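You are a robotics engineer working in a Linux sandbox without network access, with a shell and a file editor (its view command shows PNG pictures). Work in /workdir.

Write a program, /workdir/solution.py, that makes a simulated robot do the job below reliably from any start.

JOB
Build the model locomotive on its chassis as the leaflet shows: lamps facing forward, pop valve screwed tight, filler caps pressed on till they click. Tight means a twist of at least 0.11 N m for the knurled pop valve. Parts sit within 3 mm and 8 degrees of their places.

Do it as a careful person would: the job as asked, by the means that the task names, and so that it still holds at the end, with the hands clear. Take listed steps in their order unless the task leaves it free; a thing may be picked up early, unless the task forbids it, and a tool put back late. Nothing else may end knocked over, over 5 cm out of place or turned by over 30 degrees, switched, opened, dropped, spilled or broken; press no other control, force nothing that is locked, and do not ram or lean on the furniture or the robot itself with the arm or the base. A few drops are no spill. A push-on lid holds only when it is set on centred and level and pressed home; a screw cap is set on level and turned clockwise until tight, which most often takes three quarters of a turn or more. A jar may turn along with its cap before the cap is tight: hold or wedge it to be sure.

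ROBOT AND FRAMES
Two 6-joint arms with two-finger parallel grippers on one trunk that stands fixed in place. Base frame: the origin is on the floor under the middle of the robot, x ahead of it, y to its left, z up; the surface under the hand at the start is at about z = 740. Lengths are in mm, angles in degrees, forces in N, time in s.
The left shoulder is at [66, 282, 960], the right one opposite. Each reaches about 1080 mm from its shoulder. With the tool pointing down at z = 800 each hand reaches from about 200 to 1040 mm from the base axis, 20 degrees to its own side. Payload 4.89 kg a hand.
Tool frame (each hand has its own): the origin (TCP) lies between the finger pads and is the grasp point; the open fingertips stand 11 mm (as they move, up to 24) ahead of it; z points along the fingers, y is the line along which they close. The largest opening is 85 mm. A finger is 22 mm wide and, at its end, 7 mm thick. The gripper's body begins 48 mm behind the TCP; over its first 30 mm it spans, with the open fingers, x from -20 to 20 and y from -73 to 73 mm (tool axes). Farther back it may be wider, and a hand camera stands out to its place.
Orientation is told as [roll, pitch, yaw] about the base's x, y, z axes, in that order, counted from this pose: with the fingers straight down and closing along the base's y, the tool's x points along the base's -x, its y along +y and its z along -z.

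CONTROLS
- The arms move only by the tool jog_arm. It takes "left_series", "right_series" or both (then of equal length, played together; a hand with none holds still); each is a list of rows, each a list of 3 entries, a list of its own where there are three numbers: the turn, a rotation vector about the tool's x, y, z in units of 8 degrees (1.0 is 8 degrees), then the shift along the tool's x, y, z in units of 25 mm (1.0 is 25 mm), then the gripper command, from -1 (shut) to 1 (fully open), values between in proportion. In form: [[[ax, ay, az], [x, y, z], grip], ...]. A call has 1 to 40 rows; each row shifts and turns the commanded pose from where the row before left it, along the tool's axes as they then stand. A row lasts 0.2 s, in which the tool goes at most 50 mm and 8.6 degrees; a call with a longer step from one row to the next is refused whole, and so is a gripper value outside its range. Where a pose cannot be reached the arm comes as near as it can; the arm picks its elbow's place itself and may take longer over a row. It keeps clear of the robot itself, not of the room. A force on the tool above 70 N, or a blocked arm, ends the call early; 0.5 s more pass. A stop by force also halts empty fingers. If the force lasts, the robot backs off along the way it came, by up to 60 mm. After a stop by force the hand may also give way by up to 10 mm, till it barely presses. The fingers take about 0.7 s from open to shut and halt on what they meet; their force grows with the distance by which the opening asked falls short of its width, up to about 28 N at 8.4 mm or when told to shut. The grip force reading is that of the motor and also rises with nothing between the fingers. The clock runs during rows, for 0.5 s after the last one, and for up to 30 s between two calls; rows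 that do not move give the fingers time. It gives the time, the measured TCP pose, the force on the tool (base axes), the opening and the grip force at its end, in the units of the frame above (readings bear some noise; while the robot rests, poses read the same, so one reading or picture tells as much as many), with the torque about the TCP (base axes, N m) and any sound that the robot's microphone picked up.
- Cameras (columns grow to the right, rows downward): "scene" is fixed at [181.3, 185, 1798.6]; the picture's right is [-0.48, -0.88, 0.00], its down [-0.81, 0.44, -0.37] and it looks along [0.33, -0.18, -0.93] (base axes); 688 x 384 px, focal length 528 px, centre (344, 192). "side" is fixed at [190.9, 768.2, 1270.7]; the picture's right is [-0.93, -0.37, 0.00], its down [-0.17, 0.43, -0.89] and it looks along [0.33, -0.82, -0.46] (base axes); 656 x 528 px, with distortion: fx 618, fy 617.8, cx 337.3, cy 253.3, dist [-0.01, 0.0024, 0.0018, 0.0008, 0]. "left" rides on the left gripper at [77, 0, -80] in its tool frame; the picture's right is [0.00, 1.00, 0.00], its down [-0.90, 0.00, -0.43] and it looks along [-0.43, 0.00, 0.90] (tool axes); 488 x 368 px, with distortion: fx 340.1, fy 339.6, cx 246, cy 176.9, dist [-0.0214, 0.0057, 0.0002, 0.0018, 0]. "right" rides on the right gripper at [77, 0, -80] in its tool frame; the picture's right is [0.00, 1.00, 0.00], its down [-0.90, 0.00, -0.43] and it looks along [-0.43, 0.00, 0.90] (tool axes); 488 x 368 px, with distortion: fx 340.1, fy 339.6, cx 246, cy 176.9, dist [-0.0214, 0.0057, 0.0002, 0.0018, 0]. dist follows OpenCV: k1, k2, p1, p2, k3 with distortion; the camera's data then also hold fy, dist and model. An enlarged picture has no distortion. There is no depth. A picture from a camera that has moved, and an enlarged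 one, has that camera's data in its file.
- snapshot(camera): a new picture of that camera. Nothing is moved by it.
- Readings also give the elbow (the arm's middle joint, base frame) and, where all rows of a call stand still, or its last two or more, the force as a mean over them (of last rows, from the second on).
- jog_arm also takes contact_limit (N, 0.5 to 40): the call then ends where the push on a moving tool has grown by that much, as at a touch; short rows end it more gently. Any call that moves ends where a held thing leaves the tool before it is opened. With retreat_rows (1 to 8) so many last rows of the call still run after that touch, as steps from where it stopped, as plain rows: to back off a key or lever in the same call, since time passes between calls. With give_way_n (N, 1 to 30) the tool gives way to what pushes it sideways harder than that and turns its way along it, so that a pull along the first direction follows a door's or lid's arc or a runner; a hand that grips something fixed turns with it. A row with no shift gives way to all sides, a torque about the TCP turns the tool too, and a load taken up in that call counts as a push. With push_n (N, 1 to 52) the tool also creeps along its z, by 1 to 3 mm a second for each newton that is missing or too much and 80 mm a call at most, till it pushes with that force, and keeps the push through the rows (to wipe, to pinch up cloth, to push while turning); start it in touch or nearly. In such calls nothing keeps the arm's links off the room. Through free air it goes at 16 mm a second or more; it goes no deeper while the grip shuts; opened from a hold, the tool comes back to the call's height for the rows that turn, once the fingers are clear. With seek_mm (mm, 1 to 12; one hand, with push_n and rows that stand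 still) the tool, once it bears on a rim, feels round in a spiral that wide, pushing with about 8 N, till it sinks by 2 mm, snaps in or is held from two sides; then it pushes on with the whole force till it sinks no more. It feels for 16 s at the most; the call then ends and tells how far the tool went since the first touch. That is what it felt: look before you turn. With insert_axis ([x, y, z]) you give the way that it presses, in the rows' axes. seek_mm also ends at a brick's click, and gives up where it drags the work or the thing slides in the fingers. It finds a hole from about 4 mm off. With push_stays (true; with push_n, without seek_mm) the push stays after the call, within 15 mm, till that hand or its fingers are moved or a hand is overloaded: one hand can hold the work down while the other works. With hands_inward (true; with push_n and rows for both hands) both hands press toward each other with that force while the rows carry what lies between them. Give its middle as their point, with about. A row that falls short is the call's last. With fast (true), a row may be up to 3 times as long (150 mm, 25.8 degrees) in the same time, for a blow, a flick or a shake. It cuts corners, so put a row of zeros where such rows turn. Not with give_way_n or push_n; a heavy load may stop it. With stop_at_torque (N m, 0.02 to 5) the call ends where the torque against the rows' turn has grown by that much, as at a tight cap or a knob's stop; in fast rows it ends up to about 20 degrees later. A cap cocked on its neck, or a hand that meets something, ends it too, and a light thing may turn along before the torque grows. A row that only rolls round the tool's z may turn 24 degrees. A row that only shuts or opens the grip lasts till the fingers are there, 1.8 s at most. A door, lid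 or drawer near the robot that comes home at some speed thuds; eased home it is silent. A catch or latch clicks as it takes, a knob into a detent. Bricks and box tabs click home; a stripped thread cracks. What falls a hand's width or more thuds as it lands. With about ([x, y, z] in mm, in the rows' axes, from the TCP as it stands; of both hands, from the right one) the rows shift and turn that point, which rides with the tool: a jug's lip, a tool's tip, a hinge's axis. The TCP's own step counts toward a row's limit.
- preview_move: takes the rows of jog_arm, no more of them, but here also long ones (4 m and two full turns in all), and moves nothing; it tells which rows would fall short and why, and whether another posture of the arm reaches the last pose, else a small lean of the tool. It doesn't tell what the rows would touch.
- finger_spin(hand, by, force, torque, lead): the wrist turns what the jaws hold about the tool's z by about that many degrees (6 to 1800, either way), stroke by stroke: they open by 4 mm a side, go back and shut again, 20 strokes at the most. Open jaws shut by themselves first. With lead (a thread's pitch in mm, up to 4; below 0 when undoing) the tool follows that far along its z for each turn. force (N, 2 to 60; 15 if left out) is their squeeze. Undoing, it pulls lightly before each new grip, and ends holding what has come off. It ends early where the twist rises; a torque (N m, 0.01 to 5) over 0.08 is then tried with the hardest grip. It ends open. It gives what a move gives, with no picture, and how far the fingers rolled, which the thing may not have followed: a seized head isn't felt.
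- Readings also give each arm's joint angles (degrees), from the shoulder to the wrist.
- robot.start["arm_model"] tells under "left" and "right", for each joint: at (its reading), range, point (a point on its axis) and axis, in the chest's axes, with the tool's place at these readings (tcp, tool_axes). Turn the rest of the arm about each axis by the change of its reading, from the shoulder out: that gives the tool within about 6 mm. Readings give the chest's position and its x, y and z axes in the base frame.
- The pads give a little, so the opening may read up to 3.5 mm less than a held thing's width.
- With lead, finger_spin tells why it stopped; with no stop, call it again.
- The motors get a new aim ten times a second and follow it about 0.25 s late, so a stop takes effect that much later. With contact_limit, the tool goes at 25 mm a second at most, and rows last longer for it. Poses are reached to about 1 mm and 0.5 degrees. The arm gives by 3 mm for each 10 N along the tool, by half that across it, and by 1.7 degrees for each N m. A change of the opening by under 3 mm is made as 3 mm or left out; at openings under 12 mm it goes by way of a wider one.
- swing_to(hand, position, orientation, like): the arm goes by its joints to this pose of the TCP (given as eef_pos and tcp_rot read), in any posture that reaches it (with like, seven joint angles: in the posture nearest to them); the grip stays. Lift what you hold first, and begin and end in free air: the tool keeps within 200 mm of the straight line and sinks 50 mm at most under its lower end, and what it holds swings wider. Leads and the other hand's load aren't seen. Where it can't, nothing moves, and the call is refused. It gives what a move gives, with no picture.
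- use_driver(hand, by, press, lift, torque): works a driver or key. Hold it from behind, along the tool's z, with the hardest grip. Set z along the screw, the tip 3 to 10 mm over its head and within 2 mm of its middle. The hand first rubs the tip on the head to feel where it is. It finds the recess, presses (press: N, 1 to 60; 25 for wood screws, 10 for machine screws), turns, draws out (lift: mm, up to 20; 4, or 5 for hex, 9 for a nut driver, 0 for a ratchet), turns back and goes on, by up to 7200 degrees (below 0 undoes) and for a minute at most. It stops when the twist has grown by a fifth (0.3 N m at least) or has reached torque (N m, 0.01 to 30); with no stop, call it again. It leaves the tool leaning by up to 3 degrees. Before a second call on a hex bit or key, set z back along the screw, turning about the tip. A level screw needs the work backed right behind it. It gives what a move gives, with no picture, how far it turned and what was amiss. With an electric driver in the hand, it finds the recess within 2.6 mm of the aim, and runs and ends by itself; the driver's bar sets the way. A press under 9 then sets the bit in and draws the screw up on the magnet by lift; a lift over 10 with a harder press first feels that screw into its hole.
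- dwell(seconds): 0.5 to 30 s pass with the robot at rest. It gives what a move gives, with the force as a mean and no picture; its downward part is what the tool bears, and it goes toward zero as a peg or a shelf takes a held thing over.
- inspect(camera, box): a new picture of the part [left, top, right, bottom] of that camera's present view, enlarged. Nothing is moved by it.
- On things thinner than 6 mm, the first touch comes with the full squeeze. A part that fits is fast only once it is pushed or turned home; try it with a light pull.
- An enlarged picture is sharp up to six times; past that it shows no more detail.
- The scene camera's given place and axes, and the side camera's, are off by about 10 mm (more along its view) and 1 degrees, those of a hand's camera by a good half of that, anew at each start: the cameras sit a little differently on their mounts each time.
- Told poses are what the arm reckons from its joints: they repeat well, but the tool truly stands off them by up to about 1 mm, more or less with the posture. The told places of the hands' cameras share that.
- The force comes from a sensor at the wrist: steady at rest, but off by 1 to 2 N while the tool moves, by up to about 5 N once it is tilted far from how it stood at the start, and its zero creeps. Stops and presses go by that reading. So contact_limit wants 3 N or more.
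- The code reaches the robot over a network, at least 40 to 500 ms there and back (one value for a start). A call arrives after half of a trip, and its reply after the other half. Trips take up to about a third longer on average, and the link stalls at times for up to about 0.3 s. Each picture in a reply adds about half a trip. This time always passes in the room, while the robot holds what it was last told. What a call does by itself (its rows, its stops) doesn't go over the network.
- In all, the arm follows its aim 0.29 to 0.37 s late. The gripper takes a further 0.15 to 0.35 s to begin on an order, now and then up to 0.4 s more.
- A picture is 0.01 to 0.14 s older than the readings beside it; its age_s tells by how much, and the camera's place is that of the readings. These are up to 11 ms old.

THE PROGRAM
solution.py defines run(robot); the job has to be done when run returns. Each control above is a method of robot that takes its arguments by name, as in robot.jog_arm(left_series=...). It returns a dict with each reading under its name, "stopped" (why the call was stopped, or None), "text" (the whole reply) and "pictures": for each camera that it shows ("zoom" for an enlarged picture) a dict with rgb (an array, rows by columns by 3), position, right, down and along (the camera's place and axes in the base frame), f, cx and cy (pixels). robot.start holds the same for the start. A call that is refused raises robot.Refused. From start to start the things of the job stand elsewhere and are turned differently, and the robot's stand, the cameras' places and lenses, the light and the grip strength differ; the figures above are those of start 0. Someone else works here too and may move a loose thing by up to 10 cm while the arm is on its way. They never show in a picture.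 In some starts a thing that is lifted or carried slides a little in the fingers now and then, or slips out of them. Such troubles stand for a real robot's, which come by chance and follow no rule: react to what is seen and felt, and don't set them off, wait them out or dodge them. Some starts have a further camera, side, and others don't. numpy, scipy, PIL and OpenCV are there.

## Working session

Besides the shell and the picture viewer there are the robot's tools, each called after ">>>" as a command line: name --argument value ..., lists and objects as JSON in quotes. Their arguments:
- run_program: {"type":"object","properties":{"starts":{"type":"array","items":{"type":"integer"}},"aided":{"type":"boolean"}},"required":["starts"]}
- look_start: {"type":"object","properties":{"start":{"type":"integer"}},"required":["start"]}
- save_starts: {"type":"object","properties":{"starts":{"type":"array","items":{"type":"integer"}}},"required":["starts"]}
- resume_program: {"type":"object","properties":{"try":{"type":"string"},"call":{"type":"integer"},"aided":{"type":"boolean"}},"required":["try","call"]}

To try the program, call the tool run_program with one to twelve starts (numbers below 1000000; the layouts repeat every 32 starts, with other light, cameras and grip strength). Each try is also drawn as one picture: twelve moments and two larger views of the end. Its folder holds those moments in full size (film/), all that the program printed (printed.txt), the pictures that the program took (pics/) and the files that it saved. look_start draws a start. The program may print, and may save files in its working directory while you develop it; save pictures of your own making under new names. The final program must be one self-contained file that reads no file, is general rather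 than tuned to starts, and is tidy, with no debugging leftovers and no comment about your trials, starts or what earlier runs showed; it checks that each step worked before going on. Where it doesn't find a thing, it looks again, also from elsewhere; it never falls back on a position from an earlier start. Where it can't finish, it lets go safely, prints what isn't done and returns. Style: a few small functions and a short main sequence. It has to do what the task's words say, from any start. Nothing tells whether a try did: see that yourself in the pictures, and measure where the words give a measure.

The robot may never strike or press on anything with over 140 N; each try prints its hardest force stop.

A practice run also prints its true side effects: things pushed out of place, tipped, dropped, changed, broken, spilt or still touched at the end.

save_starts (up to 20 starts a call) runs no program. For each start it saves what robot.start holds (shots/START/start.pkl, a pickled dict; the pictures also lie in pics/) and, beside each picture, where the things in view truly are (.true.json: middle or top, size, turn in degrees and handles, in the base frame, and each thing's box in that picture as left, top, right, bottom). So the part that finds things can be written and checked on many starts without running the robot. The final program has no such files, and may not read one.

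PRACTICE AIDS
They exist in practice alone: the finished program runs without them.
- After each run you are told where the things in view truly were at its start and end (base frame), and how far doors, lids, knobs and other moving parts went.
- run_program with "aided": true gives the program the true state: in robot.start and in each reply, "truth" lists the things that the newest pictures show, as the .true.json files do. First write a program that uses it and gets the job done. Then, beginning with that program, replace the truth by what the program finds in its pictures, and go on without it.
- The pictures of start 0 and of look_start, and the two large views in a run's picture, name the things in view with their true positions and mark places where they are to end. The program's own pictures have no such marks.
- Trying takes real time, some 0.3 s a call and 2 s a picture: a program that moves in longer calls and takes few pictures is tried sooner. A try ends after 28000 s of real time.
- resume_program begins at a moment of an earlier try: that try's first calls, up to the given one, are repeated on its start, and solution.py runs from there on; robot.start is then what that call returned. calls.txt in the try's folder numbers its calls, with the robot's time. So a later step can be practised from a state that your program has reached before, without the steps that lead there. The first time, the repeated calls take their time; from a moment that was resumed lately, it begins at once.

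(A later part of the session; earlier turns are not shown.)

```bash
cd /workdir && ls && wc -l src/*.py && cat build.py devhooks.py ed.py L
```

```text
L
__pycache__
build.py
core.py
dev.py
devhooks.py
ed.py
exp1.py
exp2.py
exp3.py
lab.py
m2.py
m3.py
m4.py
m5.py
m_ch.py
mock.py
mont.py
pics
runs
scene.py
shots
solution.py
src
src_ctx3
start0
t1.py
t10.py
t11.py
t12.py
t13.py
t14.py
t15.py
t16.py
t17.py
t18.py
t19.py
t2.py
t3.py
t4.py
t5.py
t6.py
t7.py
t8.py
t9.py
tri.py
truth.py
v
vw.py
    8 src/00_head.py
  219 src/10_geometry.py
  113 src/20_things.py
   76 src/25_kit.py
  115 src/30_vision.py
  202 src/35_colours.py
   89 src/40_kinematics.py
  110 src/50_hand.py
  190 src/60_moving.py
  126 src/70_looking.py
  140 src/72_finding.py
  153 src/80_gripping.py
  149 src/85_handling.py
  155 src/90_building.py
 1845 total
"""python3 build.py [extra dev files...] : joins src/*.py into solution.py; with extras it is a dev build that logs"""
import sys,glob,re
def core(): return "\n\n".join(open(f).read() for f in sorted(glob.glob('/workdir/src/*.py')))
if __name__=='__main__':
    s=core()
    if len(sys.argv)>1:
        s+="\n\n"+open('/workdir/devhooks.py').read()+"".join("\n\n"+open(f).read() for f in sys.argv[1:] if f!='dev')
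    else:
        s=re.sub(r'^ *LOG\(.*\n','',s,flags=re.M)
        assert 'LOG' not in s
    compile(s,'solution.py','exec')
    open('/workdir/solution.py','w').write(s); print(len(s.splitlines()),'lines')
import builtins, time, pickle, os, traceback
_LOG = None; _T0 = time.time(); _NOW = [0.0, 0]; SAVED = []
np.set_printoptions(precision=2, suppress=True, linewidth=200)
def LOG(*a):
    global _LOG
    if not a: return
    if _LOG is None: _LOG = open(os.environ.get("DEVLOG", "log.txt"), "w")
    a = [round(float(x), 2) if isinstance(x, (float, np.floating)) else x for x in a]
    builtins.print("[%4.0f %4.0f #%d]" % (time.time() - _T0, _NOW[0], _NOW[1]), *a, file=_LOG, flush=True)
def P6(T): return np.r_[T[:3, 3], turn_vector(T)].round(2)
class Spy:
    """passes calls on, counts them and logs stops and sounds"""
    def __init__(s, robot): s._r = robot; s.start = robot.start; s.Refused = robot.Refused; s.last = robot.start
    def __getattr__(s, name):
        f = getattr(s._r, name)
        def call(**k):
            r = f(**k); _NOW[1] += 1; s.last = r
            if 'time_s' in r: _NOW[0] = r['time_s']
            extra = {n: v for n, v in r.items() if not n.startswith(('left', 'right', 'chest')) and n not in ('text', 'pictures', 'time_s', 'truth') and v}
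            if extra or name == 'finger_spin' or 'seek_mm' in k or 'out of reach' in r['text'] or 'fall short' in r['text']:
                LOG('   <', name, {n: v for n, v in k.items() if 'series' not in n}, extra, '|', ' / '.join(l for l in r['text'].splitlines() if not l.startswith(('left_', 'right_', 'chest', 'time_s', 'left joints', 'right joints')))[:330])
            return r
        return call
_view = Hand.view_of
def _saved_view(self, *a):
    v = _view(self, *a); v.index = len(SAVED); v.call = _NOW[1]
    SAVED.append(dict(call=_NOW[1], side=self.side, jpg=cv2.imencode('.png', v.rgb, [cv2.IMWRITE_PNG_COMPRESSION, 1])[1], f=v.f, cx=v.middle[0], cy=v.middle[1], camera=v.camera, tool=self.pose, opening=self.opening,
                      truth=self.robot.last.get('truth'), known=[(getattr(t.shape, 'name', ''), t.pose.copy()) for t in (BENCH[0].loose + list(BENCH[0].built.values()))], nloose=len(BENCH[0].loose),
                      frame=BENCH[0].frame.copy(), chassis=BENCH[0].chassis.pose.copy(), cast=self.cast, held=self.load and self.load[0].shape.name, by=traceback.extract_stack()[-4:-1][::-1].__repr__().count('overlook') and 'overlook' or [f.name for f in traceback.extract_stack()[-5:-1]]))
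    return v
Hand.view_of = _saved_view
BENCH = []
_init = Bench.__init__
def _binit(self, robot): _init(self, robot); BENCH[:] = [self]
Bench.__init__ = _binit
def dump(): pickle.dump(SAVED, open('views.pkl', 'wb'))
def overlay(view, things, scale=1, others=()):
    im = cv2.resize(view.rgb, None, fx=scale, fy=scale, interpolation=cv2.INTER_CUBIC)
    for t in things:
        e = visible_edges(t.shape, t.pose, view, [o for o in others if o is not t])
        for u in view.project(apply(t.pose, e[:, :3])): cv2.circle(im, tuple(np.round((u + .5) * scale - .5).astype(int)), 0 if scale < 2 else 1, (0, 255, 255), -1)
    return im
_run = run
def run(robot):
    try: _run(Spy(robot))
    except Exception: LOG(traceback.format_exc())
    dump()
def sub(p,*pairs):
    p='/workdir/src/'+p; s=open(p).read()
    for a,b in zip(pairs[::2],pairs[1::2]):
        assert s.count(a)==1,(p,a,s.count(a)); s=s.replace(a,b)
    open(p,'w').write(s)
#!/bin/bash
# L [run-prefix] : prints the log of the (last) run
d=$(ls -d /workdir/runs/$1* | tail -1); sed "s/np.float64//g; s/  */ /g; s/\([0-9]\.[0-9][0-9]\)[0-9]*/\1/g; s/^\[ *\([0-9]*\) [0-9]* #\([0-9]*\)\]/\1#\2/; s/\[ /[/g" $d/log.txt | grep -v "changed by as much" | cut -c1-${W:-240}
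```

```bash
cd /workdir && cat src/00_head.py src/10_geometry.py src/20_things.py src/25_kit.py
```

```text
from dataclasses import dataclass, field
from functools import lru_cache

import cv2
import numpy as np
from scipy.optimize import least_squares
from scipy.spatial import ConvexHull, cKDTree
from scipy.spatial.transform import Rotation
# ---------------------------------------------------------------- poses

X, Y, Z = np.eye(3)
DOWN = np.diag([-1.0, 1.0, -1.0])       # tool axes with the fingers straight down


def unit(v):
    v = np.asarray(v, float)
    return v / np.maximum(np.linalg.norm(v, axis=-1, keepdims=True), 1e-12)


def turn(axis, degrees):
    return cv2.Rodrigues(unit(axis) * np.radians(degrees))[0]


def turn_vector(rotation):
    """Rotation vector in degrees."""
    return Rotation.from_matrix(rotation[:3, :3]).as_rotvec(degrees=True)


def pose(position=(0, 0, 0), rotation=np.eye(3)):
    T = np.eye(4)
    T[:3, :3], T[:3, 3] = rotation, position
    return T


def poses(positions, rotations):
    T = np.tile(np.eye(4), (len(rotations), 1, 1))
    T[:, :3, :3], T[:, :3, 3] = rotations, positions
    return T


def inverse(T):
    return pose(-T[:3, :3].T @ T[:3, 3], T[:3, :3].T)


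def apply(T, points):
    return np.asarray(points, float) @ T[:3, :3].T + T[:3, 3]


def shifted(T, offset):
    return pose(T[:3, 3] + offset, T[:3, :3])


def advanced(T, way):
    """T moved along its own z."""
    return shifted(T, way * T[:3, 2])


def nudged(T, step, pivot):
    """T shifted by step[:3] (mm) and turned by step[3:] (degrees) about a point."""
    R = cv2.Rodrigues(np.radians(step[3:6]))[0]
    return pose(pivot + step[:3] - R @ pivot, R) @ T


def angle_between(a, b):
    return np.degrees(np.arccos(np.clip(np.sum(unit(a) * unit(b), -1), -1, 1)))


def aligning(a, b):
    """The least rotation that takes direction a to direction b."""
    axis = np.cross(a, b)
    if np.linalg.norm(axis) < 1e-9:
        axis = np.cross(a, X if abs(unit(a)[0]) < 0.9 else Y)
    return turn(axis, angle_between(a, b))


def spaced(low, high, step, least=1):
    """Middles of equal intervals of about the given length."""
    count = max(least, int(abs(high - low) / step + 0.37))
    return low + (np.arange(count) + 0.5) * (high - low) / count


def grid(*values):
    return np.stack(np.meshgrid(*values, indexing="ij"), -1).reshape(-1, len(values))


# ---------------------------------------------------------------- shapes

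@dataclass
class Piece:
    """A convex solid, or a mere marking if it has no planes."""
    edges: np.ndarray                   # point, tangent
    planes: np.ndarray = None           # normal, offset
    skin: np.ndarray = None             # point, normal
    colour: int = 0
    cone: np.ndarray = None             # both ends of the axis, both radii


def line(a, b, step=2.0):
    a, b = np.array(a, float), np.array(b, float)
    points = a + np.outer(spaced(0, 1, step / np.linalg.norm(b - a), 2), b - a)
    return np.hstack([points, np.tile(unit(b - a), (len(points), 1))])


def spokes(axis, count):
    angles = (np.arange(count) + 0.5) * 2 * np.pi / count
    u = np.roll(axis, 1)
    return np.outer(np.cos(angles), u) + np.outer(np.sin(angles), np.cross(axis, u))


def ring(centre, axis, radius):
    out = spokes(axis, max(10, int(radius * 3.1)))
    return [Piece(np.hstack([centre + radius * out, np.cross(axis, out)]))]


def box(colour, *spans):
    low, high = np.array(spans, float).T
    edges, skin = [], [np.c_[grid(*spans), unit(grid(*[(-1, 1)] * 3))]]
    step = max(2.5, (high - low).max() / 60)
    for k in range(3):
        for a in grid(*[spans[i] if i != k else [low[k]] for i in range(3)]):
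            edges.append(line(a, a + (high - low) * np.eye(3)[k]))
        for side, sign in ((low, -1), (high, 1)):
            face = grid(*[spaced(*spans[i], step) if i != k else [side[k]] for i in range(3)])
            skin.append(np.hstack([face, np.tile(sign * np.eye(3)[k], (len(face), 1))]))
    planes = np.vstack([np.c_[np.eye(3), high], np.c_[-np.eye(3), -low]])
    return [Piece(np.vstack(edges), planes, np.vstack(skin), colour)]


def turned(colour, origin, axis, *profile, smooth=False):
    """A solid of revolution; the profile lists (way along the axis, radius)."""
    pieces = []
    for (s0, r0), (s1, r1) in zip(profile, profile[1:]):
        if s0 == s1:
            continue
        a, b = origin + s0 * axis, origin + s1 * axis
        slope = (r0 - r1) / (s1 - s0)
        out = spokes(axis, 16)
        normals = unit(out + slope * axis)
        planes = np.vstack([np.c_[normals, np.sum(normals * (a + 0.98 * r0 * out), 1)],
                            np.r_[axis, axis @ b], np.r_[-axis, -axis @ a]])
        skin = []
        for t in spaced(0, 1, 2.5 / np.hypot(s1 - s0, r1 - r0)):
            r = r0 + t * (r1 - r0)
            out = spokes(axis, max(6, int(r * 2.51)))
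            skin.append(np.c_[a + t * (b - a) + r * out, unit(out + slope * axis)])
        for end, radius, sign in ((a, r0, -1), (b, r1, 1)):
            for r in spaced(0, radius, 2.5):
                out = spokes(axis, max(3, int(r * 2.51)))
                skin.append(np.c_[end + r * out, np.tile(sign * axis, (len(out), 1))])
        rims = [ring(a, axis, r0)[0].edges, ring(b, axis, r1)[0].edges]
        edges = np.zeros((0, 6)) if smooth else np.vstack(rims)
        pieces.append(Piece(edges, planes, np.vstack(skin), colour, np.r_[a, b, r0, r1]))
    return pieces


class Shape:
    """A rigid thing put together from pieces, in its own frame."""

    def __init__(self, pieces):
        solids = [p for p in pieces if p.planes is not None]
        self.planes = np.vstack([p.planes for p in solids])
        self.first_plane = np.cumsum([0] + [len(p.planes) for p in solids])[:-1]
        self.colours = np.array([p.colour for p in solids])
        self.cones = [p.cone for p in solids if p.cone is not None]
        edges = np.vstack([p.edges for p in pieces])
        edges = edges[np.sort(np.unique(edges.round(5), axis=0, return_index=True)[1])]
        self.edges = edges[self.distance(edges[:, :3]) > -0.1]
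        skin = np.vstack([np.c_[p.skin, np.full(len(p.skin), p.colour)] for p in solids])
        self.skin = skin[self.distance(skin[:, :3] + 0.3 * skin[:, 3:6]) > 0]
        self.cloud = np.vstack([self.skin[:, :3], self.edges[:, :3]])
        self.centre, self.half = (self.cloud.min(0) + self.cloud.max(0)) / 2, np.ptp(self.cloud, axis=0) / 2
        self.radius = np.linalg.norm(self.cloud - self.centre, axis=1).max()
        self.hull = self.cloud[ConvexHull(self.cloud).vertices]

    def distance(self, points):
        """Distance from the surface, never too large; negative inside."""
        return np.min([(planes[:, :3] @ points.T - planes[:, 3:]).max(0)
                       for planes in np.split(self.planes, self.first_plane[1:])], axis=0)

    def depths(self, eye, rays):
        """How far each ray runs from the eye before it enters each of the solids."""
        rate = rays @ self.planes[:, :3].T
        rate[np.abs(rate) < 1e-9] = 1e-9
        reach = (self.planes[:, 3] - 0.03 - self.planes[:, :3] @ eye) / rate
        enter = np.maximum.reduceat(np.where(rate < 0, reach, 0), self.first_plane, axis=1)
        leave = np.minimum.reduceat(np.where(rate > 0, reach, 1e9), self.first_plane, axis=1)
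        return np.where(enter < leave, enter, np.inf)

    def outline(self, eye):
        """Points and tangents of all edges, the rounded contours among them, as seen from the eye."""
        found = [self.edges]
        for cone in self.cones:
            a, b, (r0, r1) = cone[:3], cone[3:6], cone[6:]
            length = np.linalg.norm(b - a)
            axis = (b - a) / length
            along = (eye - a) @ axis
            across = eye - a - along * axis
            cos = (r0 + (r1 - r0) * along / length) / max(np.linalg.norm(across), 1e-6)
            if abs(cos) < 1:
                u = unit(across)
                for sign in (-1, 1):
                    out = cos * u + sign * np.sqrt(1 - cos ** 2) * np.cross(axis, u)
                    found.append(line(a + r0 * out, b + r1 * out, 1.5))
        return np.vstack(found)


@dataclass(eq=False)
class Thing:
    shape: Shape
    pose: np.ndarray

    @property
    def centre(self):
        return apply(self.pose, self.shape.centre)

    def distance(self, points):
        return self.shape.distance(apply(inverse(self.pose), points))

    def hits(self, eye, rays):
        """The depth at which each ray meets the thing, and the colour there."""
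        depths, colours = np.full(len(rays), np.inf), np.zeros(len(rays), int)
        offset = self.centre - eye
        near = offset @ offset - np.maximum(rays @ offset, 0) ** 2 < self.shape.radius ** 2
        if near.any():
            each = self.shape.depths(apply(inverse(self.pose), eye), rays[near] @ self.pose[:3, :3])
            depths[near], colours[near] = each.min(1), self.shape.colours[each.argmin(1)]
        return depths, colours
# ---------------------------------------------------------------- the kit
# The locomotive's frame: origin on the deck between the side tanks, x forward, z up.

GREEN, RED, BRASS, COPPER, WHITE, BLACK, SLATE, STEEL, WOOD, MAT, MOTLEY = range(11)
O = np.zeros(3)
MAT_TOP, TABLE_TOP = -72.0, -81.0
MAT_SPANS = (-358, 358), (-191, 98)
TABLE_SPANS = (-548, 548), (-229, 314)


def at(x=0.0, y=0.0, z=0.0):
    return np.array([x, y, z], float)


def stub(colour, origin, foot, top, radius):
    return turned(colour, origin, Z, (foot, radius), (top - 1, radius), (top, radius - 1))


def chassis_pieces():
    pegs = [(91, 0), (71, 0), (42, 0), (-32, 0), (-83, 0)]
    pegs += [(x, side * y) for side in (-1, 1) for x, y in ((32, 39), (-32, 39), (-60, 36), (-111, 26))]
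    pieces = box(BLACK, (-123.9, 102.1), (-52.9, 52.9), (-3.5, 0)) + box(RED, (102.1, 121.9), (-52.9, 52.9), (-25.7, 0))
    for x, y in pegs:
        pieces += turned(STEEL, at(x, y), Z, (0, 2.4), (7, 2.4), (8, 1.9), smooth=True) + ring(at(x, y, 8), Z, 1.9)
    for side in (-1, 1):
        pieces += box(STEEL, (108.3, 113.7), (side * 41 - 2.7, side * 41 + 2.7), (0, 8.8))
        pieces += ring(at(122, side * 32, -13.6), X, 4.1)
    return pieces


def tank_pieces():
    return box(GREEN, (-47.8, 47.8), (-11.8, 11.8), (0, 29.8)) + stub(BRASS, O, 29.8, 36, 4.5)


def boiler_pieces():
    ends = [-54.8, -51.5, -48.5, -6.5, -3.5, 48.5, 51.5, 54.8]
    pieces = box(BLACK, (-47.8, 47.8), (-12.4, 12.4), (0, 11.5))
    for k, (a, b) in enumerate(zip(ends, ends[1:])):
        pieces += turned(BRASS if k % 2 else GREEN, at(z=34), X, (a, 23.9), (b, 23.9))
    return (pieces + turned(GREEN, at(22), Z, (50, 13.8), (58.8, 13.8)) + stub(COPPER, at(22), 58.8, 72, 6.9)
            + turned(BRASS, at(-27), Z, (52, 8.8), (58.9, 8.8)) + stub(BRASS, at(-27), 58.9, 68, 4))


def smokebox_pieces():
    return (turned(BLACK, at(z=34), X, (-19.8, 27), (-2, 27), (19.8, 27)) + ring(at(20, 0, 34), X, 10)
            + box(BLACK, (-17.9, 17.9), (-14.8, 14.8), (0, 8.8))
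            + turned(BLACK, O, Z, (54, 11.7), (61.7, 11.7)) + stub(COPPER, O, 61.7, 74, 5.4))


def chimney_pieces():
    return (turned(BLACK, O, Z, (0, 12), (4.5, 9.1), (36, 8.5)) + turned(BLACK, O, Z, (45, 5.9), (46.1, 5.9))
            + turned(COPPER, O, Z, (36, 8.5), (41, 11.5), (46, 9.5)))


def dome_pieces():
    crown = [(17 + 14 * np.sin(a), 14 * np.cos(a)) for a in np.radians([0, 15, 30, 45, 60, 75, 88])]
    return turned(BRASS, O, Z, (0, 14), (14, 14)) + turned(BRASS, O, Z, (14, 14), *crown, smooth=True)


def valve_pieces():
    return (turned(BRASS, O, Z, (0, 9.9), (10.7, 9.9)) + ring(O, Z, 4.2) + ring(at(z=27.8), Z, 7.1)
            + turned(BRASS, O, Z, (10.7, 6.1), (14.6, 4.3), (22.2, 4.5), (27.8, 7.1), smooth=True))


def door_pieces():
    return (turned(BRASS, O, Z, (-20, 8.5), (-19, 9.5), (0, 9.5)) + turned(SLATE, O, Z, (0, 23.9), (4.1, 23.9))
            + turned(SLATE, O, Z, (4.1, 23.9), (7.2, 15), (8.6, 6.5), smooth=True)
            + turned(STEEL, O, Z, (8.6, 6.5), (18.7, 6.5)))


def gas_pieces():
    return turned(RED, O, Z, (0, 11), (9, 11), (36, 11), (39, 9)) + turned(BRASS, O, Z, (39, 3.5), (45, 3.5))


def cab_pieces(depth, height, middle):
    pieces = (box(GREEN, (-depth, depth), (-48.9, 48.9), (0, height))
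              + box(GREEN, (middle - 1.4, middle + 1.4), (-48.9, 48.9), (height, 84))
              + box(GREEN, (middle - 3.8, middle + 3.8), (-48.9, 48.9), (84, 89.8)) + stub(STEEL, at(middle), 89.8, 97, 2.5))
    for face, y, radius in grid([-1.5, 1.5], [-30.3, 30.3], [9.2, 11.1]):
        pieces += ring(at(middle + face, y, 66), X, radius)
    return pieces


def roof_pieces():
    pieces = box(SLATE, (-33.8, 33.8), (-52.2, 52.2), (0, 3.6)) + box(SLATE, (-10.8, 10.8), (-14.8, 14.8), (3.6, 15.9))
    for side in (-1, 1):
        pieces += ring(at(22 * side, 0, 3.7), Z, 3.7)
    return pieces


def buffer_pieces():
    return (turned(STEEL, O, Z, (-17.1, 3), (-16.1, 3.9), (0, 3.9)) + turned(RED, O, Z, (0, 6.9), (14, 6.9))
            + turned(STEEL, O, Z, (14, 10.9), (16.6, 10.9)))


def lamp_pieces():
    return (box(WHITE, (-7.9, 7.9), (-7.9, 7.9), (0, 19.9)) + turned(WHITE, O, Z, (19.9, 3.8), (24, 3.8))
            + turned(BRASS, at(z=11), X, (7.9, 5.9), (10, 5.9)))


def cap_pieces():
    return turned(BRASS, O, Z, (0, 8), (6, 8), (10.5, 8), (13, 5.1)) + ring(O, Z, 4.8)


def surroundings():
    """What stands fixed round the chassis, in the locomotive's frame."""
    blocks = [(WOOD, (205.5, 227.5), (-66.5, -34.5), (MAT_TOP, -28)), (WOOD, (173, 193), (-177.5, -97.5), (MAT_TOP, -40)),
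              (WOOD, (281.5, 333.5), (-141, -134), (MAT_TOP, -64)), (WOOD, (281.5, 333.5), (-87, -80), (MAT_TOP, -64)),
              (MOTLEY, (-141, 141), (-57, 57), (MAT_TOP, -58)), (MOTLEY, (-124, 102), (-52, 52), (-58, -3.5)),
              (MOTLEY, (-141, -124), (-53, 53), (-25, -0.5)), (MAT, *MAT_SPANS, (TABLE_TOP, MAT_TOP)),
              (WOOD, *TABLE_SPANS, (-120, TABLE_TOP)), (MOTLEY, (-1200, 1200), (316, 400), (-120, 900))]
    leaflet = Thing(Shape(box(MOTLEY, (-214, 214), (-1, 180), (0, 319))), pose(at(0, 121, TABLE_TOP + 2), turn(X, -32.6)))
    return [Thing(Shape(box(*block)), pose()) for block in blocks] + [leaflet]
class Kind(Shape):
    """A kind of part. It goes on along its own -z by `depth`, and looks the same `turns` times round that axis.

    A pinch names the axis that the fingers close along and the spans of the faces that they meet.
    The last `proud` millimetres take pressing or screwing."""

    def __init__(self, name, pieces, turns, depth, pinches, proud=0.0):
        super().__init__(pieces)
        self.name, self.depth, self.pinches, self.proud = name, depth, pinches, proud
        self.twins = np.array([pose(O, turn(Z, 360 * k / turns)) for k in range(turns)])
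        points = grid(*[spaced(middle - half, middle + half, half / 14) for middle, half in zip(self.centre, self.half)])
        inside = self.distance(points) < 0
        self.balance, self.weight = points[inside].mean(0), inside.mean() * np.prod(2 * self.half) * 2.5e-5
        self.rests = self.resting_poses()

    def resting_poses(self):
        """The ways that the part can lie on level ground, with its centre over the origin."""
        def heights(ups):
            return ((self.balance - self.hull) @ ups.T).max(0)

        ups, found = -ConvexHull(self.hull).equations[:, :3], []
        if len(self.twins) == ROUND:
            ups = np.c_[np.hypot(ups[:, 0], ups[:, 1]), 0 * ups[:, 1], ups[:, 2]]
        for up in ups[np.argsort(heights(ups))]:
            if all(angle_between(self.twins[:, :3, :3] @ up, rest[2, :3]).min() > 25 for rest in found):
                R = aligning(up, Z)
                if heights(unit(Z + 0.2 * spokes(Z, 12)) @ R).min() > heights(up) - 0.06:
                    found.append(pose(-(R @ self.centre) * [1, 1, 0] - (self.hull @ up).min() * Z, R))
        return np.array(found)


def across(radius, low, high):
    return Y, (0, 0), (-radius, radius), (low, high)


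ROUND = 24
CHASSIS = Shape(chassis_pieces())
TANK = Kind("side tank", tank_pieces(), 2, 8, [(Y, (-36, 36), (-11.8, 11.8), (0, 29.8))])
CAP = Kind("filler cap", cap_pieces(), ROUND, 6, [across(8, 0, 10.5)], proud=2.0)
BOILER = Kind("boiler", boiler_pieces(), 1, 8, [(Y, (-45, 45), (-23.9, 23.9), (34, 34)),
                                                (X, (-31, 28.9), (0, 0), (59, 67))])
SMOKEBOX = Kind("smokebox", smokebox_pieces(), 1, 8, [(Y, (-19.8, 19.8), (-27, 27), (34, 34)),
                                                      (X, (-19.8, 19.8), (-18, 18), (16, 54))])
CHIMNEY = Kind("chimney", chimney_pieces(), ROUND, 12, [across(8.8, 5, 36), across(11.5, 40, 42)])
DOME = Kind("dome", dome_pieces(), ROUND, 13, [across(14, 0, 17)])
VALVE = Kind("pop valve", valve_pieces(), ROUND, 9, [across(9.9, 0, 10.7), across(7.1, 26.3, 27.8)], proud=4.5)
DOOR = Kind("smokebox door", door_pieces(), ROUND, 20, [across(6.5, 8.6, 18.7), across(23.9, 0, 4.1), across(9.5, -19, 0)])
GAS = Kind("gas tank", gas_pieces(), ROUND, 8, [across(11, 0, 36)])
BUNKER = Kind("coal bunker", cab_pieces(10.7, 35, 7.2), 1, 8, [(X, (3.4, 11), (-36, 36), (84, 89.8))])
FRONT = Kind("cab front", cab_pieces(7.8, 9, 0), 2, 8, [(X, (-3.8, 3.8), (-36, 36), (84, 89.8))])
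ROOF = Kind("cab roof", roof_pieces(), 2, 7, [(X, (-10.8, 10.8), (-14.8, 14.8), (3.6, 16)),
                                              (Y, (-10.8, 10.8), (-14.8, 14.8), (3.6, 16)),
                                              (X, (-33.8, 33.8), (-40, 40), (0, 3.6))])
BUFFER = Kind("buffer", buffer_pieces(), ROUND, 17, [across(6.9, 0, 14), across(10.9, 14, 16.6)])
LAMP = Kind("lamp", lamp_pieces(), 1, 9, [(Y, (-7.9, 7.9), (-7.9, 7.9), (0, 19.9)), (X, (-7.9, 10), (-4.5, 4.5), (6, 16))])


@dataclass(eq=False)
class Step:
    """A part's place in the locomotive's frame, and the step whose part carries it."""
    kind: Kind
    place: np.ndarray
    host: "Step" = None


def leaflet_steps():
    forward = turn(Y, 90)
    tanks = [Step(TANK, pose(at(0, y))) for y in (39, -39)]
    caps = [Step(CAP, shifted(tank.place, 29.8 * Z), tank) for tank in tanks]
    boiler, smokebox, front = Step(BOILER, pose(at(5))), Step(SMOKEBOX, pose(at(81))), Step(FRONT, pose(at(-60)))
    return [*tanks, *caps, boiler, smokebox,
            Step(CHIMNEY, pose(at(81, 0, 61.8)), smokebox), Step(DOME, pose(at(27, 0, 58.9)), boiler),
            Step(VALVE, pose(at(-22, 0, 58.9)), boiler), Step(DOOR, pose(at(101, 0, 34), forward), smokebox),
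            Step(GAS, pose(at(-83))), Step(BUNKER, pose(at(-111))), front, Step(ROOF, pose(at(-82, 0, 90))),
            *[Step(BUFFER, pose(at(122, y, -13.6), forward)) for y in (32, -32)],
            *[Step(LAMP, pose(at(111, y))) for y in (41, -41)]]
```

```bash
cd /workdir && cat src/30_vision.py src/35_colours.py
```

```text
# ---------------------------------------------------------------- seeing

class View:
    """A picture without distortion, with its camera's pose and the things that ride on that camera."""

    def __init__(self, picture, camera, riders=()):
        self.rgb, self.f = picture["rgb"], picture["f"]
        self.middle = np.array([picture["cx"], picture["cy"]])
        self.size = np.array(self.rgb.shape[1::-1])
        self.camera, self.riders = camera, list(riders)
        self.tones = cv2.GaussianBlur(np.log(self.rgb.astype(np.float32) + 25), (0, 0), 0.8)

    @property
    def eye(self):
        return self.camera[:3, 3]

    def project(self, points):
        local = (points - self.eye) @ self.camera[:3, :3]
        return self.middle + self.f * local[..., :2] / np.maximum(local[..., 2:], 1.0)

    def rays(self, pixels):
        return unit(np.c_[(pixels - self.middle) / self.f, np.ones(len(pixels))]) @ self.camera[:3, :3].T

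    def scale(self, points):
        """Pixels to the millimetre."""
        return self.f / np.maximum((points - self.eye) @ self.camera[:3, 2], 1.0)

    def shows(self, points, margin=3):
        pixels = self.project(points)
        return np.all((pixels > margin) & (pixels < self.size - 1 - margin), axis=-1)


def hidden(eye, points, things, slack=0.6):
    """Which points lie behind one of the things."""
    result = np.zeros(len(points), bool)
    rays, lengths = unit(points - eye), np.linalg.norm(points - eye, axis=1)
    for thing in things:
        result |= thing.hits(eye, rays)[0] < lengths - slack
    return result


def visible_edges(shape, T, view, others):
    edges = shape.outline(apply(inverse(T), view.eye))
    edges = edges[view.shows(apply(T, edges[:, :3]))]
    edges = edges[::len(edges) // 700 + 1]
    return edges[~hidden(view.eye, apply(T, edges[:, :3]), [*view.riders, Thing(shape, T), *others])]


def trace_edges(view, T, edges, reach):
    """Looks across each edge for a step in the picture about `reach` mm off at most.

    Returns the pixels of the steps, the normals, the steps' trustworthiness and their distance in pixels."""
    points = apply(T, edges[:, :3])
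    pixels = view.project(points)
    along = unit(view.project(points + 0.1 * edges[:, 3:] @ T[:3, :3].T) - pixels)
    normals = along[:, ::-1] * [-1, 1]
    spread = max(1.2, reach * np.median(view.scale(points)))
    ways = np.arange(-int(2 * spread) - 3, int(2 * spread) + 4)
    profile = 0
    for aside in (-1.5, 0, 1.5):
        where = (pixels[:, None] + ways[:, None] * normals[:, None] + aside * along[:, None]).astype(np.float32)
        profile += cv2.remap(view.tones, where[..., 0], where[..., 1], cv2.INTER_LINEAR,
                             borderMode=cv2.BORDER_REPLICATE) / 3
    slope = np.linalg.norm(profile[:, 2:] - profile[:, :-2], axis=2)
    before, here, after = slope[:, :-2], slope[:, 1:-1], slope[:, 2:]
    merit = (here >= before) * (here >= after) * here / (here + 0.25) * np.exp(-0.5 * (ways[2:-2] / spread) ** 2)
    best = np.arange(len(edges)), merit.argmax(1)
    a, b, c = before[best], here[best], after[best]
    offsets = ways[2:-2][best[1]] + np.clip(0.5 * (a - c) / np.minimum(a - 2 * b + c, -1e-6), -1, 1)
    trust = np.clip((b - 0.04) / 0.15, 0, 1) * (merit[best] > 0)
    return pixels + offsets[:, None] * normals, normals, trust, offsets, spread


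def leeway(shifts, turns, axes=np.eye(3)):
    """Weights that allow a pose to stray by so many millimetres along the axes and degrees about them."""
    weights = np.kron(np.eye(2), axes.T) / np.r_[shifts * np.ones(3), turns * np.ones(3)][:, None]
    return weights.T @ weights


def fit_edges(shape, start, views, others=(), reaches=(2.0, 1.2, 0.7, 0.4, 0.3), prior=leeway(10, 10)):
    """Moves a pose, as far as the prior allows, until the shape's edges lie on those in the pictures."""
    T = start
    for reach in reaches:
        traced = []
        for view in views:
            edges = visible_edges(shape, T, view, others)
            if len(edges) > 5:
                traced.append((view, edges[:, :3], *trace_edges(view, T, edges, reach)))
        for _ in range(4):
            centre = apply(T, shape.centre)
            normal, pull = prior, prior @ np.r_[apply(start, shape.centre) - centre, turn_vector(start @ inverse(T))]
            for view, points, steps, normals, trust, _, spread in traced:
                points = apply(T, points)
                pixels = view.project(points)
                misses = np.sum((steps - pixels) * normals, 1)
                slant = -np.sum(normals * (pixels - view.middle), 1) / view.f
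                gain = np.c_[normals, slant] @ view.camera[:3, :3].T * view.scale(points)[:, None]
                jacobian = np.c_[gain, np.radians(np.cross(points - centre, gain))]
                variance = max(len(points), 40) * (0.12 + (0.08 * view.scale(centre)) ** 2)
                weighted = jacobian.T * trust ** 2 / (1 + (2 * misses / spread) ** 2) / variance
                normal, pull = normal + weighted @ jacobian, pull + weighted @ misses
            T = nudged(T, np.linalg.solve(normal, pull), centre)
    return T


def edge_support(shape, T, views, others=()):
    """The share of the shape's visible edges that the pictures bear out, and how many those are."""
    hits = [np.zeros(0)]
    for view in views:
        edges = visible_edges(shape, T, view, others)
        if len(edges) > 5:
            _, _, trust, offsets, spread = trace_edges(view, T, edges, 0.25)
            hits.append(np.sqrt(trust) * np.exp(-0.5 * (offsets / spread) ** 2))
    hits = np.concatenate(hits)
    return hits.sum() / max(len(hits), 20), len(hits)
# ---------------------------------------------------------------- finding parts by their colours
# A shade is (brightness, red over green, green over blue) in logarithms, counted from the mat's.

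PALETTE = [(MAT, (0, 0, 0), (0.11, 0.014, 0.016)), (MAT, (-0.35, 0, 0), (0.25, 0.02, 0.025)),
           (WOOD, (-0.05, 0.085, 0.1), (0.16, 0.025, 0.03)), (WOOD, (-0.5, 0.08, 0.11), (0.3, 0.04, 0.05)),
           (GREEN, (-0.55, -0.37, 0.15), (0.28, 0.11, 0.06)), (GREEN, (-0.1, -0.25, 0.02), (0.25, 0.07, 0.05)),
           (GREEN, (-0.9, -0.15, 0.1), (0.3, 0.08, 0.08)), (RED, (-0.3, 0.6, -0.06), (0.32, 0.16, 0.06)),
           (BRASS, (-0.3, 0.15, 0.52), (0.35, 0.07, 0.11)), (BRASS, (0.4, 0.05, 0.3), (0.2, 0.05, 0.13)),
           (COPPER, (-0.4, 0.38, 0.26), (0.4, 0.06, 0.06)), (WHITE, (0.38, -0.05, -0.07), (0.16, 0.02, 0.025)),
           (WHITE, (0, -0.035, -0.04), (0.25, 0.02, 0.025)), (BLACK, (-0.5, -0.08, -0.135), (0.25, 0.02, 0.025)),
           (BLACK, (-1.05, -0.05, -0.08), (0.3, 0.03, 0.04)), (SLATE, (-0.25, -0.1, -0.16), (0.3, 0.022, 0.028)),
           (STEEL, (-0.1, -0.07, -0.12), (0.5, 0.03, 0.04)), (STEEL, (-0.25, 0, 0), (0.35, 0.035, 0.045))]
USUAL_SHADE = np.array([next(mean for c, mean, _ in PALETTE if c == colour) for colour in range(MOTLEY)] + [O])
SURE = 2.5                  # the most that one pixel can speak for or against a part


def shades_of(view):
    """The picture's shades at every second pixel."""
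    return cv2.blur(view.tones, (3, 3))[::2, ::2] @ np.array([[1 / 3, 1, 0], [1 / 3, -1, 1], [1 / 3, 0, -1]], np.float32)


def likelihoods(shades):
    like = np.full((MOTLEY + 1, *shades.shape[:-1]), -99, np.float32)
    for colour, mean, spread in PALETTE:
        far = ((shades - np.float32(mean)) ** 2) @ np.float32(spread) ** -2
        like[colour] = np.maximum(like[colour], -3.5 * np.log1p(far / 4) - 0.3 * np.log(spread).sum())
    like[MOTLEY] = like.max(0)
    return like


class Evidence:
    """What a picture shows beyond the things that are known."""

    def __init__(self, view, things, cast=None):
        shades = shades_of(view)
        self.view, self.rows, self.columns = view, *shades.shape[:2]
        pixels = 2 * grid(range(self.rows), range(self.columns))[:, ::-1]
        self.rays = view.rays(pixels)
        self.depths, self.expected = np.full(len(pixels), 1e4), np.full(len(pixels), MOTLEY)
        for thing in (*view.riders, *things):
            self.paint(thing)
        shades = shades.reshape(-1, 3)
        misses = (shades - USUAL_SHADE[self.expected])[np.isin(self.expected, (MAT, WOOD))]
        if cast is not None:
            misses = misses[np.linalg.norm((misses - cast)[:, 1:], axis=1) < 0.05]
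        self.cast = np.median(misses, 0) if len(misses) > 1000 or cast is None else cast
        self.like = likelihoods(shades - np.float32(self.cast))
        self.add()

    def covered_by(self, thing):
        depths, colours = thing.hits(self.view.eye, self.rays)
        pixels = np.flatnonzero(depths < self.depths + 2)
        return pixels, depths[pixels], colours[pixels]

    def paint(self, thing):
        depths, colours = thing.hits(self.view.eye, self.rays)
        nearer = depths < self.depths
        self.depths[nearer], self.expected[nearer] = depths[nearer], colours[nearer]

    def add(self, *things):
        for thing in things:
            self.paint(thing)
        self.to_beat = np.maximum(self.like[self.expected, np.arange(len(self.rays))], self.like[MOTLEY] - SURE)

    def gains(self, colours, pixels):
        return np.maximum(self.like[colours, pixels] - self.to_beat[pixels], -SURE)


def exact_gain(thing, evidence):
    """How much better the pictures are explained with the thing than without it, over what area and in how many."""
    gain, area, seen = 0.0, 0.0, 0.5
    for e in evidence:
        if e.view.shows(thing.centre, -thing.shape.radius * e.view.scale(thing.centre)):
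            pixels, _, colours = e.covered_by(thing)
            size = (2 / e.view.scale(thing.centre)) ** 2
            gain, area = gain + size * e.gains(colours, pixels).sum(), area + size * len(pixels)
            seen += e.view.shows(apply(thing.pose, thing.shape.hull)).mean()
    return gain, area, seen


@lru_cache(maxsize=None)
def probes(kind):
    """Points and colours on the part, directions all round it, and the area that each point shows to each."""
    colours = kind.skin[:, 6].astype(int)
    chances = np.bincount(colours)[colours] ** -0.5
    chances = np.minimum(chances * 200 / chances.sum(), 1)
    picks = np.flatnonzero(np.diff(np.cumsum(np.r_[0, chances]) // 1))
    skin, heights, angles = kind.skin[picks], spaced(-1, 1, 0.01), np.arange(200) * 2.4
    sides = np.c_[np.sqrt(1 - heights ** 2)[:, None] * np.c_[np.cos(angles), np.sin(angles)], heights]
    seen = [~hidden(kind.centre + 400 * side, skin[:, :3], [Thing(kind, pose())]) for side in sides]
    areas = np.maximum(sides @ skin[:, 3:6].T, 0) * seen / chances[picks]
    return skin[:, :3].astype(np.float32), colours[picks], sides, areas.astype(np.float32)


def quick_gains(kind, places, evidence):
    """The same gain, roughly, for a stack of poses."""
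    skin, colours, sides, areas = probes(kind)
    centres = places[:, :3, :3] @ kind.centre + places[:, :3, 3]
    total, seen = np.zeros(len(places)), np.full(len(places), 0.5)
    for e in evidence:
        near = e.view.shows(centres, -kind.radius * e.view.scale(centres)[:, None])
        if near.any():
            local = (inverse(e.view.camera) @ places[near])[:, :3].astype(np.float32)
            points = local[:, :, :3] @ skin.T + local[:, :, 3:]
            u, v = (((e.view.middle[k] + e.view.f * points[:, k] / points[:, 2]) / 2 + 0.5).astype(int) for k in (0, 1))
            inside = (u >= 0) & (u < e.columns) & (v >= 0) & (v < e.rows)
            pixels = (v * e.columns + u) * inside
            shown = areas[(np.einsum("ni,nij->nj", e.view.eye - centres[near], places[near, :3, :3]) @ sides.T).argmax(1)]
            in_front = np.sum(points ** 2, 1) < (e.depths[pixels] + 3) ** 2
            total[near] += np.sum(shown * inside * in_front * e.gains(colours, pixels), 1)
            seen[near] += inside.mean(1)
    return total / seen


def first_guesses(kind, colour, evidence, rng, count):
    """Resting poses at the places where the pictures show the colour unexplained."""
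    spots, rays = [], []
    for e in evidence:
        marked = ((e.gains(colour, slice(None)) > 1) & (e.expected != MOTLEY)).astype(np.uint8)
        pixels = np.flatnonzero(cv2.erode(marked.reshape(e.rows, e.columns), np.ones((3, 3))))
        spots.append(e.view.eye + e.depths[pixels, None] * e.rays[pixels])
        rays.append(e.rays[pixels])
    spots, rays = np.vstack(spots), np.vstack(rays)
    if not len(spots):
        return np.zeros((0, 4, 4))
    _, cells, crowds = np.unique((spots[:, :2] // 30) @ [1, 1000], return_inverse=True, return_counts=True)
    picks = rng.choice(len(spots), count, p=crowds[cells] ** -0.5 / np.sum(crowds ** 0.5))
    rests = kind.rests[rng.integers(len(kind.rests), size=count)]
    heights = rests[:, 2, :3] @ kind.centre + rests[:, 2, 3]
    feet = spots[picks] + rays[picks] * (heights / np.minimum(rays[picks, 2], -0.3))[:, None] - heights[:, None] * Z
    return poses(feet, Rotation.from_rotvec(np.outer(rng.uniform(0, 2 * np.pi, count), Z)).as_matrix()) @ rests


def distinct(kind, places, gains, count, apart):
    """The best of the poses that differ from one another, not all at one spot."""
    marks = ((places @ pose(kind.centre) @ kind.twins.mean(0))[:, :3] / [1.5, 1.5, 1.5, kind.radius]).reshape(-1, 12)
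    merits, kept = gains - gains.min() * (gains.max() <= 0) + 1e-6, []
    while merits.max() > 0 and len(kept) < count:
        kept.append(merits.argmax())
        offsets = marks - marks[kept[-1]]
        merits[np.linalg.norm(offsets[:, 3::4], axis=1) < 1] *= 0.9
        merits[np.linalg.norm(offsets, axis=1) < apart] = 0
    return places[kept]


def climb(kind, places, evidence, floor, rng, spreads):
    """Improves each of the poses by trying others round it."""
    corners = kind.hull[::len(kind.hull) // 40 + 1]
    for spread in spreads:
        steps = rng.normal(size=(len(places), 40, 6)) * spread * [1, 1, 0.4, 0.6, 0.6, 1.3]
        steps[:, 0] = 0
        steps = (steps * (rng.random(steps.shape) < 0.6)).reshape(-1, 6)
        tried = np.repeat(places, 40, axis=0) @ pose(kind.centre)
        tried = poses(tried[:, :3, 3] + kind.radius * steps[:, :3],
                      Rotation.from_rotvec(steps[:, 3:]).as_matrix() @ tried[:, :3, :3]) @ pose(-kind.centre)
        points = corners @ tried[:, :3, :3].transpose(0, 2, 1) + tried[:, None, :3, 3]
        tried[:, 2, 3] += np.maximum((floor(points) - points[..., 2]).max(1) - 1.5, 0)
        gains = quick_gains(kind, tried, evidence).reshape(-1, 40)
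        places = tried.reshape(-1, 40, 4, 4)[np.arange(len(places)), gains.argmax(1)]
    return places, gains.max(1)


def refined(kind, places, evidence, floor, rng, count):
    """The few poses, starting from these, that explain the pictures best."""
    places = distinct(kind, places, quick_gains(kind, places, evidence), 20, 0.5)
    places = distinct(kind, *climb(kind, places, evidence, floor, rng, (0.22, 0.17, 0.13, 0.1)), 2 * count + 1, 0.4)
    return distinct(kind, *climb(kind, places, evidence, floor, rng, np.geomspace(0.1, 0.015, 9)), count, 0.3)


def spot_chassis(view, height):
    """Where the picture shows a plain deck with a red beam at about this height, and how clearly (up to 1)."""
    shades, rng = shades_of(view), np.random.default_rng(0)
    deck, beam = grid(spaced(-128, 106, 18), spaced(-56, 56, 18)), grid((108, 116), spaced(-54, 54, 12))
    rim = np.vstack([grid(spaced(-124, 122, 20), (-61, 61)), grid((-132, 130), spaced(-54, 54, 12))])

    def placed(guesses):
        return poses(np.c_[guesses[:, :2], np.full(len(guesses), height)],
                     Rotation.from_rotvec(np.outer(guesses[:, 2], Z)).as_matrix())

    def clarity(guesses):
        T, found = placed(guesses), []
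        for points in (deck, beam, rim):
            pixels = view.project(np.einsum("nij,kj->nki", T[:, :3, :2], points) + T[:, None, :3, 3])
            u, v = np.moveaxis(np.clip(pixels / 2 + 0.5, 0, np.array(shades.shape[1::-1]) - 1).astype(int), -1, 0)
            found.append(shades[v, u])
        deck_off, beam_off, rim_off = (part - np.median(found[0], 1, keepdims=True) for part in found)
        plain, outside = (1 / (1 + np.sum((off / [0.25, 0.05, 0.05]) ** 2, -1) ** 2) for off in (deck_off, rim_off))
        red, beyond = (np.clip((off[..., 1] - np.abs(off[..., 2])) / 0.35, 0, 1) for off in (beam_off, rim_off))
        return plain.mean(1) * red.mean(1) * (1 - 0.7 * (outside + beyond).mean(1))

    redness = shades[..., 1] - shades[..., 2]
    rays = view.rays(2 * np.argwhere(redness > np.median(redness) + 0.25)[:, ::-1])
    rays = rays[rays[:, 2] < -0.2]
    if not len(rays):
        return pose(), 0.0
    rays, yaws = rays[rng.integers(len(rays), size=12000)], rng.uniform(0, 2 * np.pi, 12000)
    beams = view.eye + rays * ((height - view.eye[2]) / rays[:, 2:])
    guesses = np.c_[beams[:, :2] - 112 * np.c_[np.cos(yaws), np.sin(yaws)], yaws]
    for spread in (10, 6, 4, 2, 1, 0):
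        guesses = np.repeat(guesses[np.argsort(-clarity(guesses))[:40]], 30, axis=0)
        guesses += spread * rng.normal(size=guesses.shape) * [1, 1, 0.008]
    return placed(guesses)[0], clarity(guesses[:1])[0]
```

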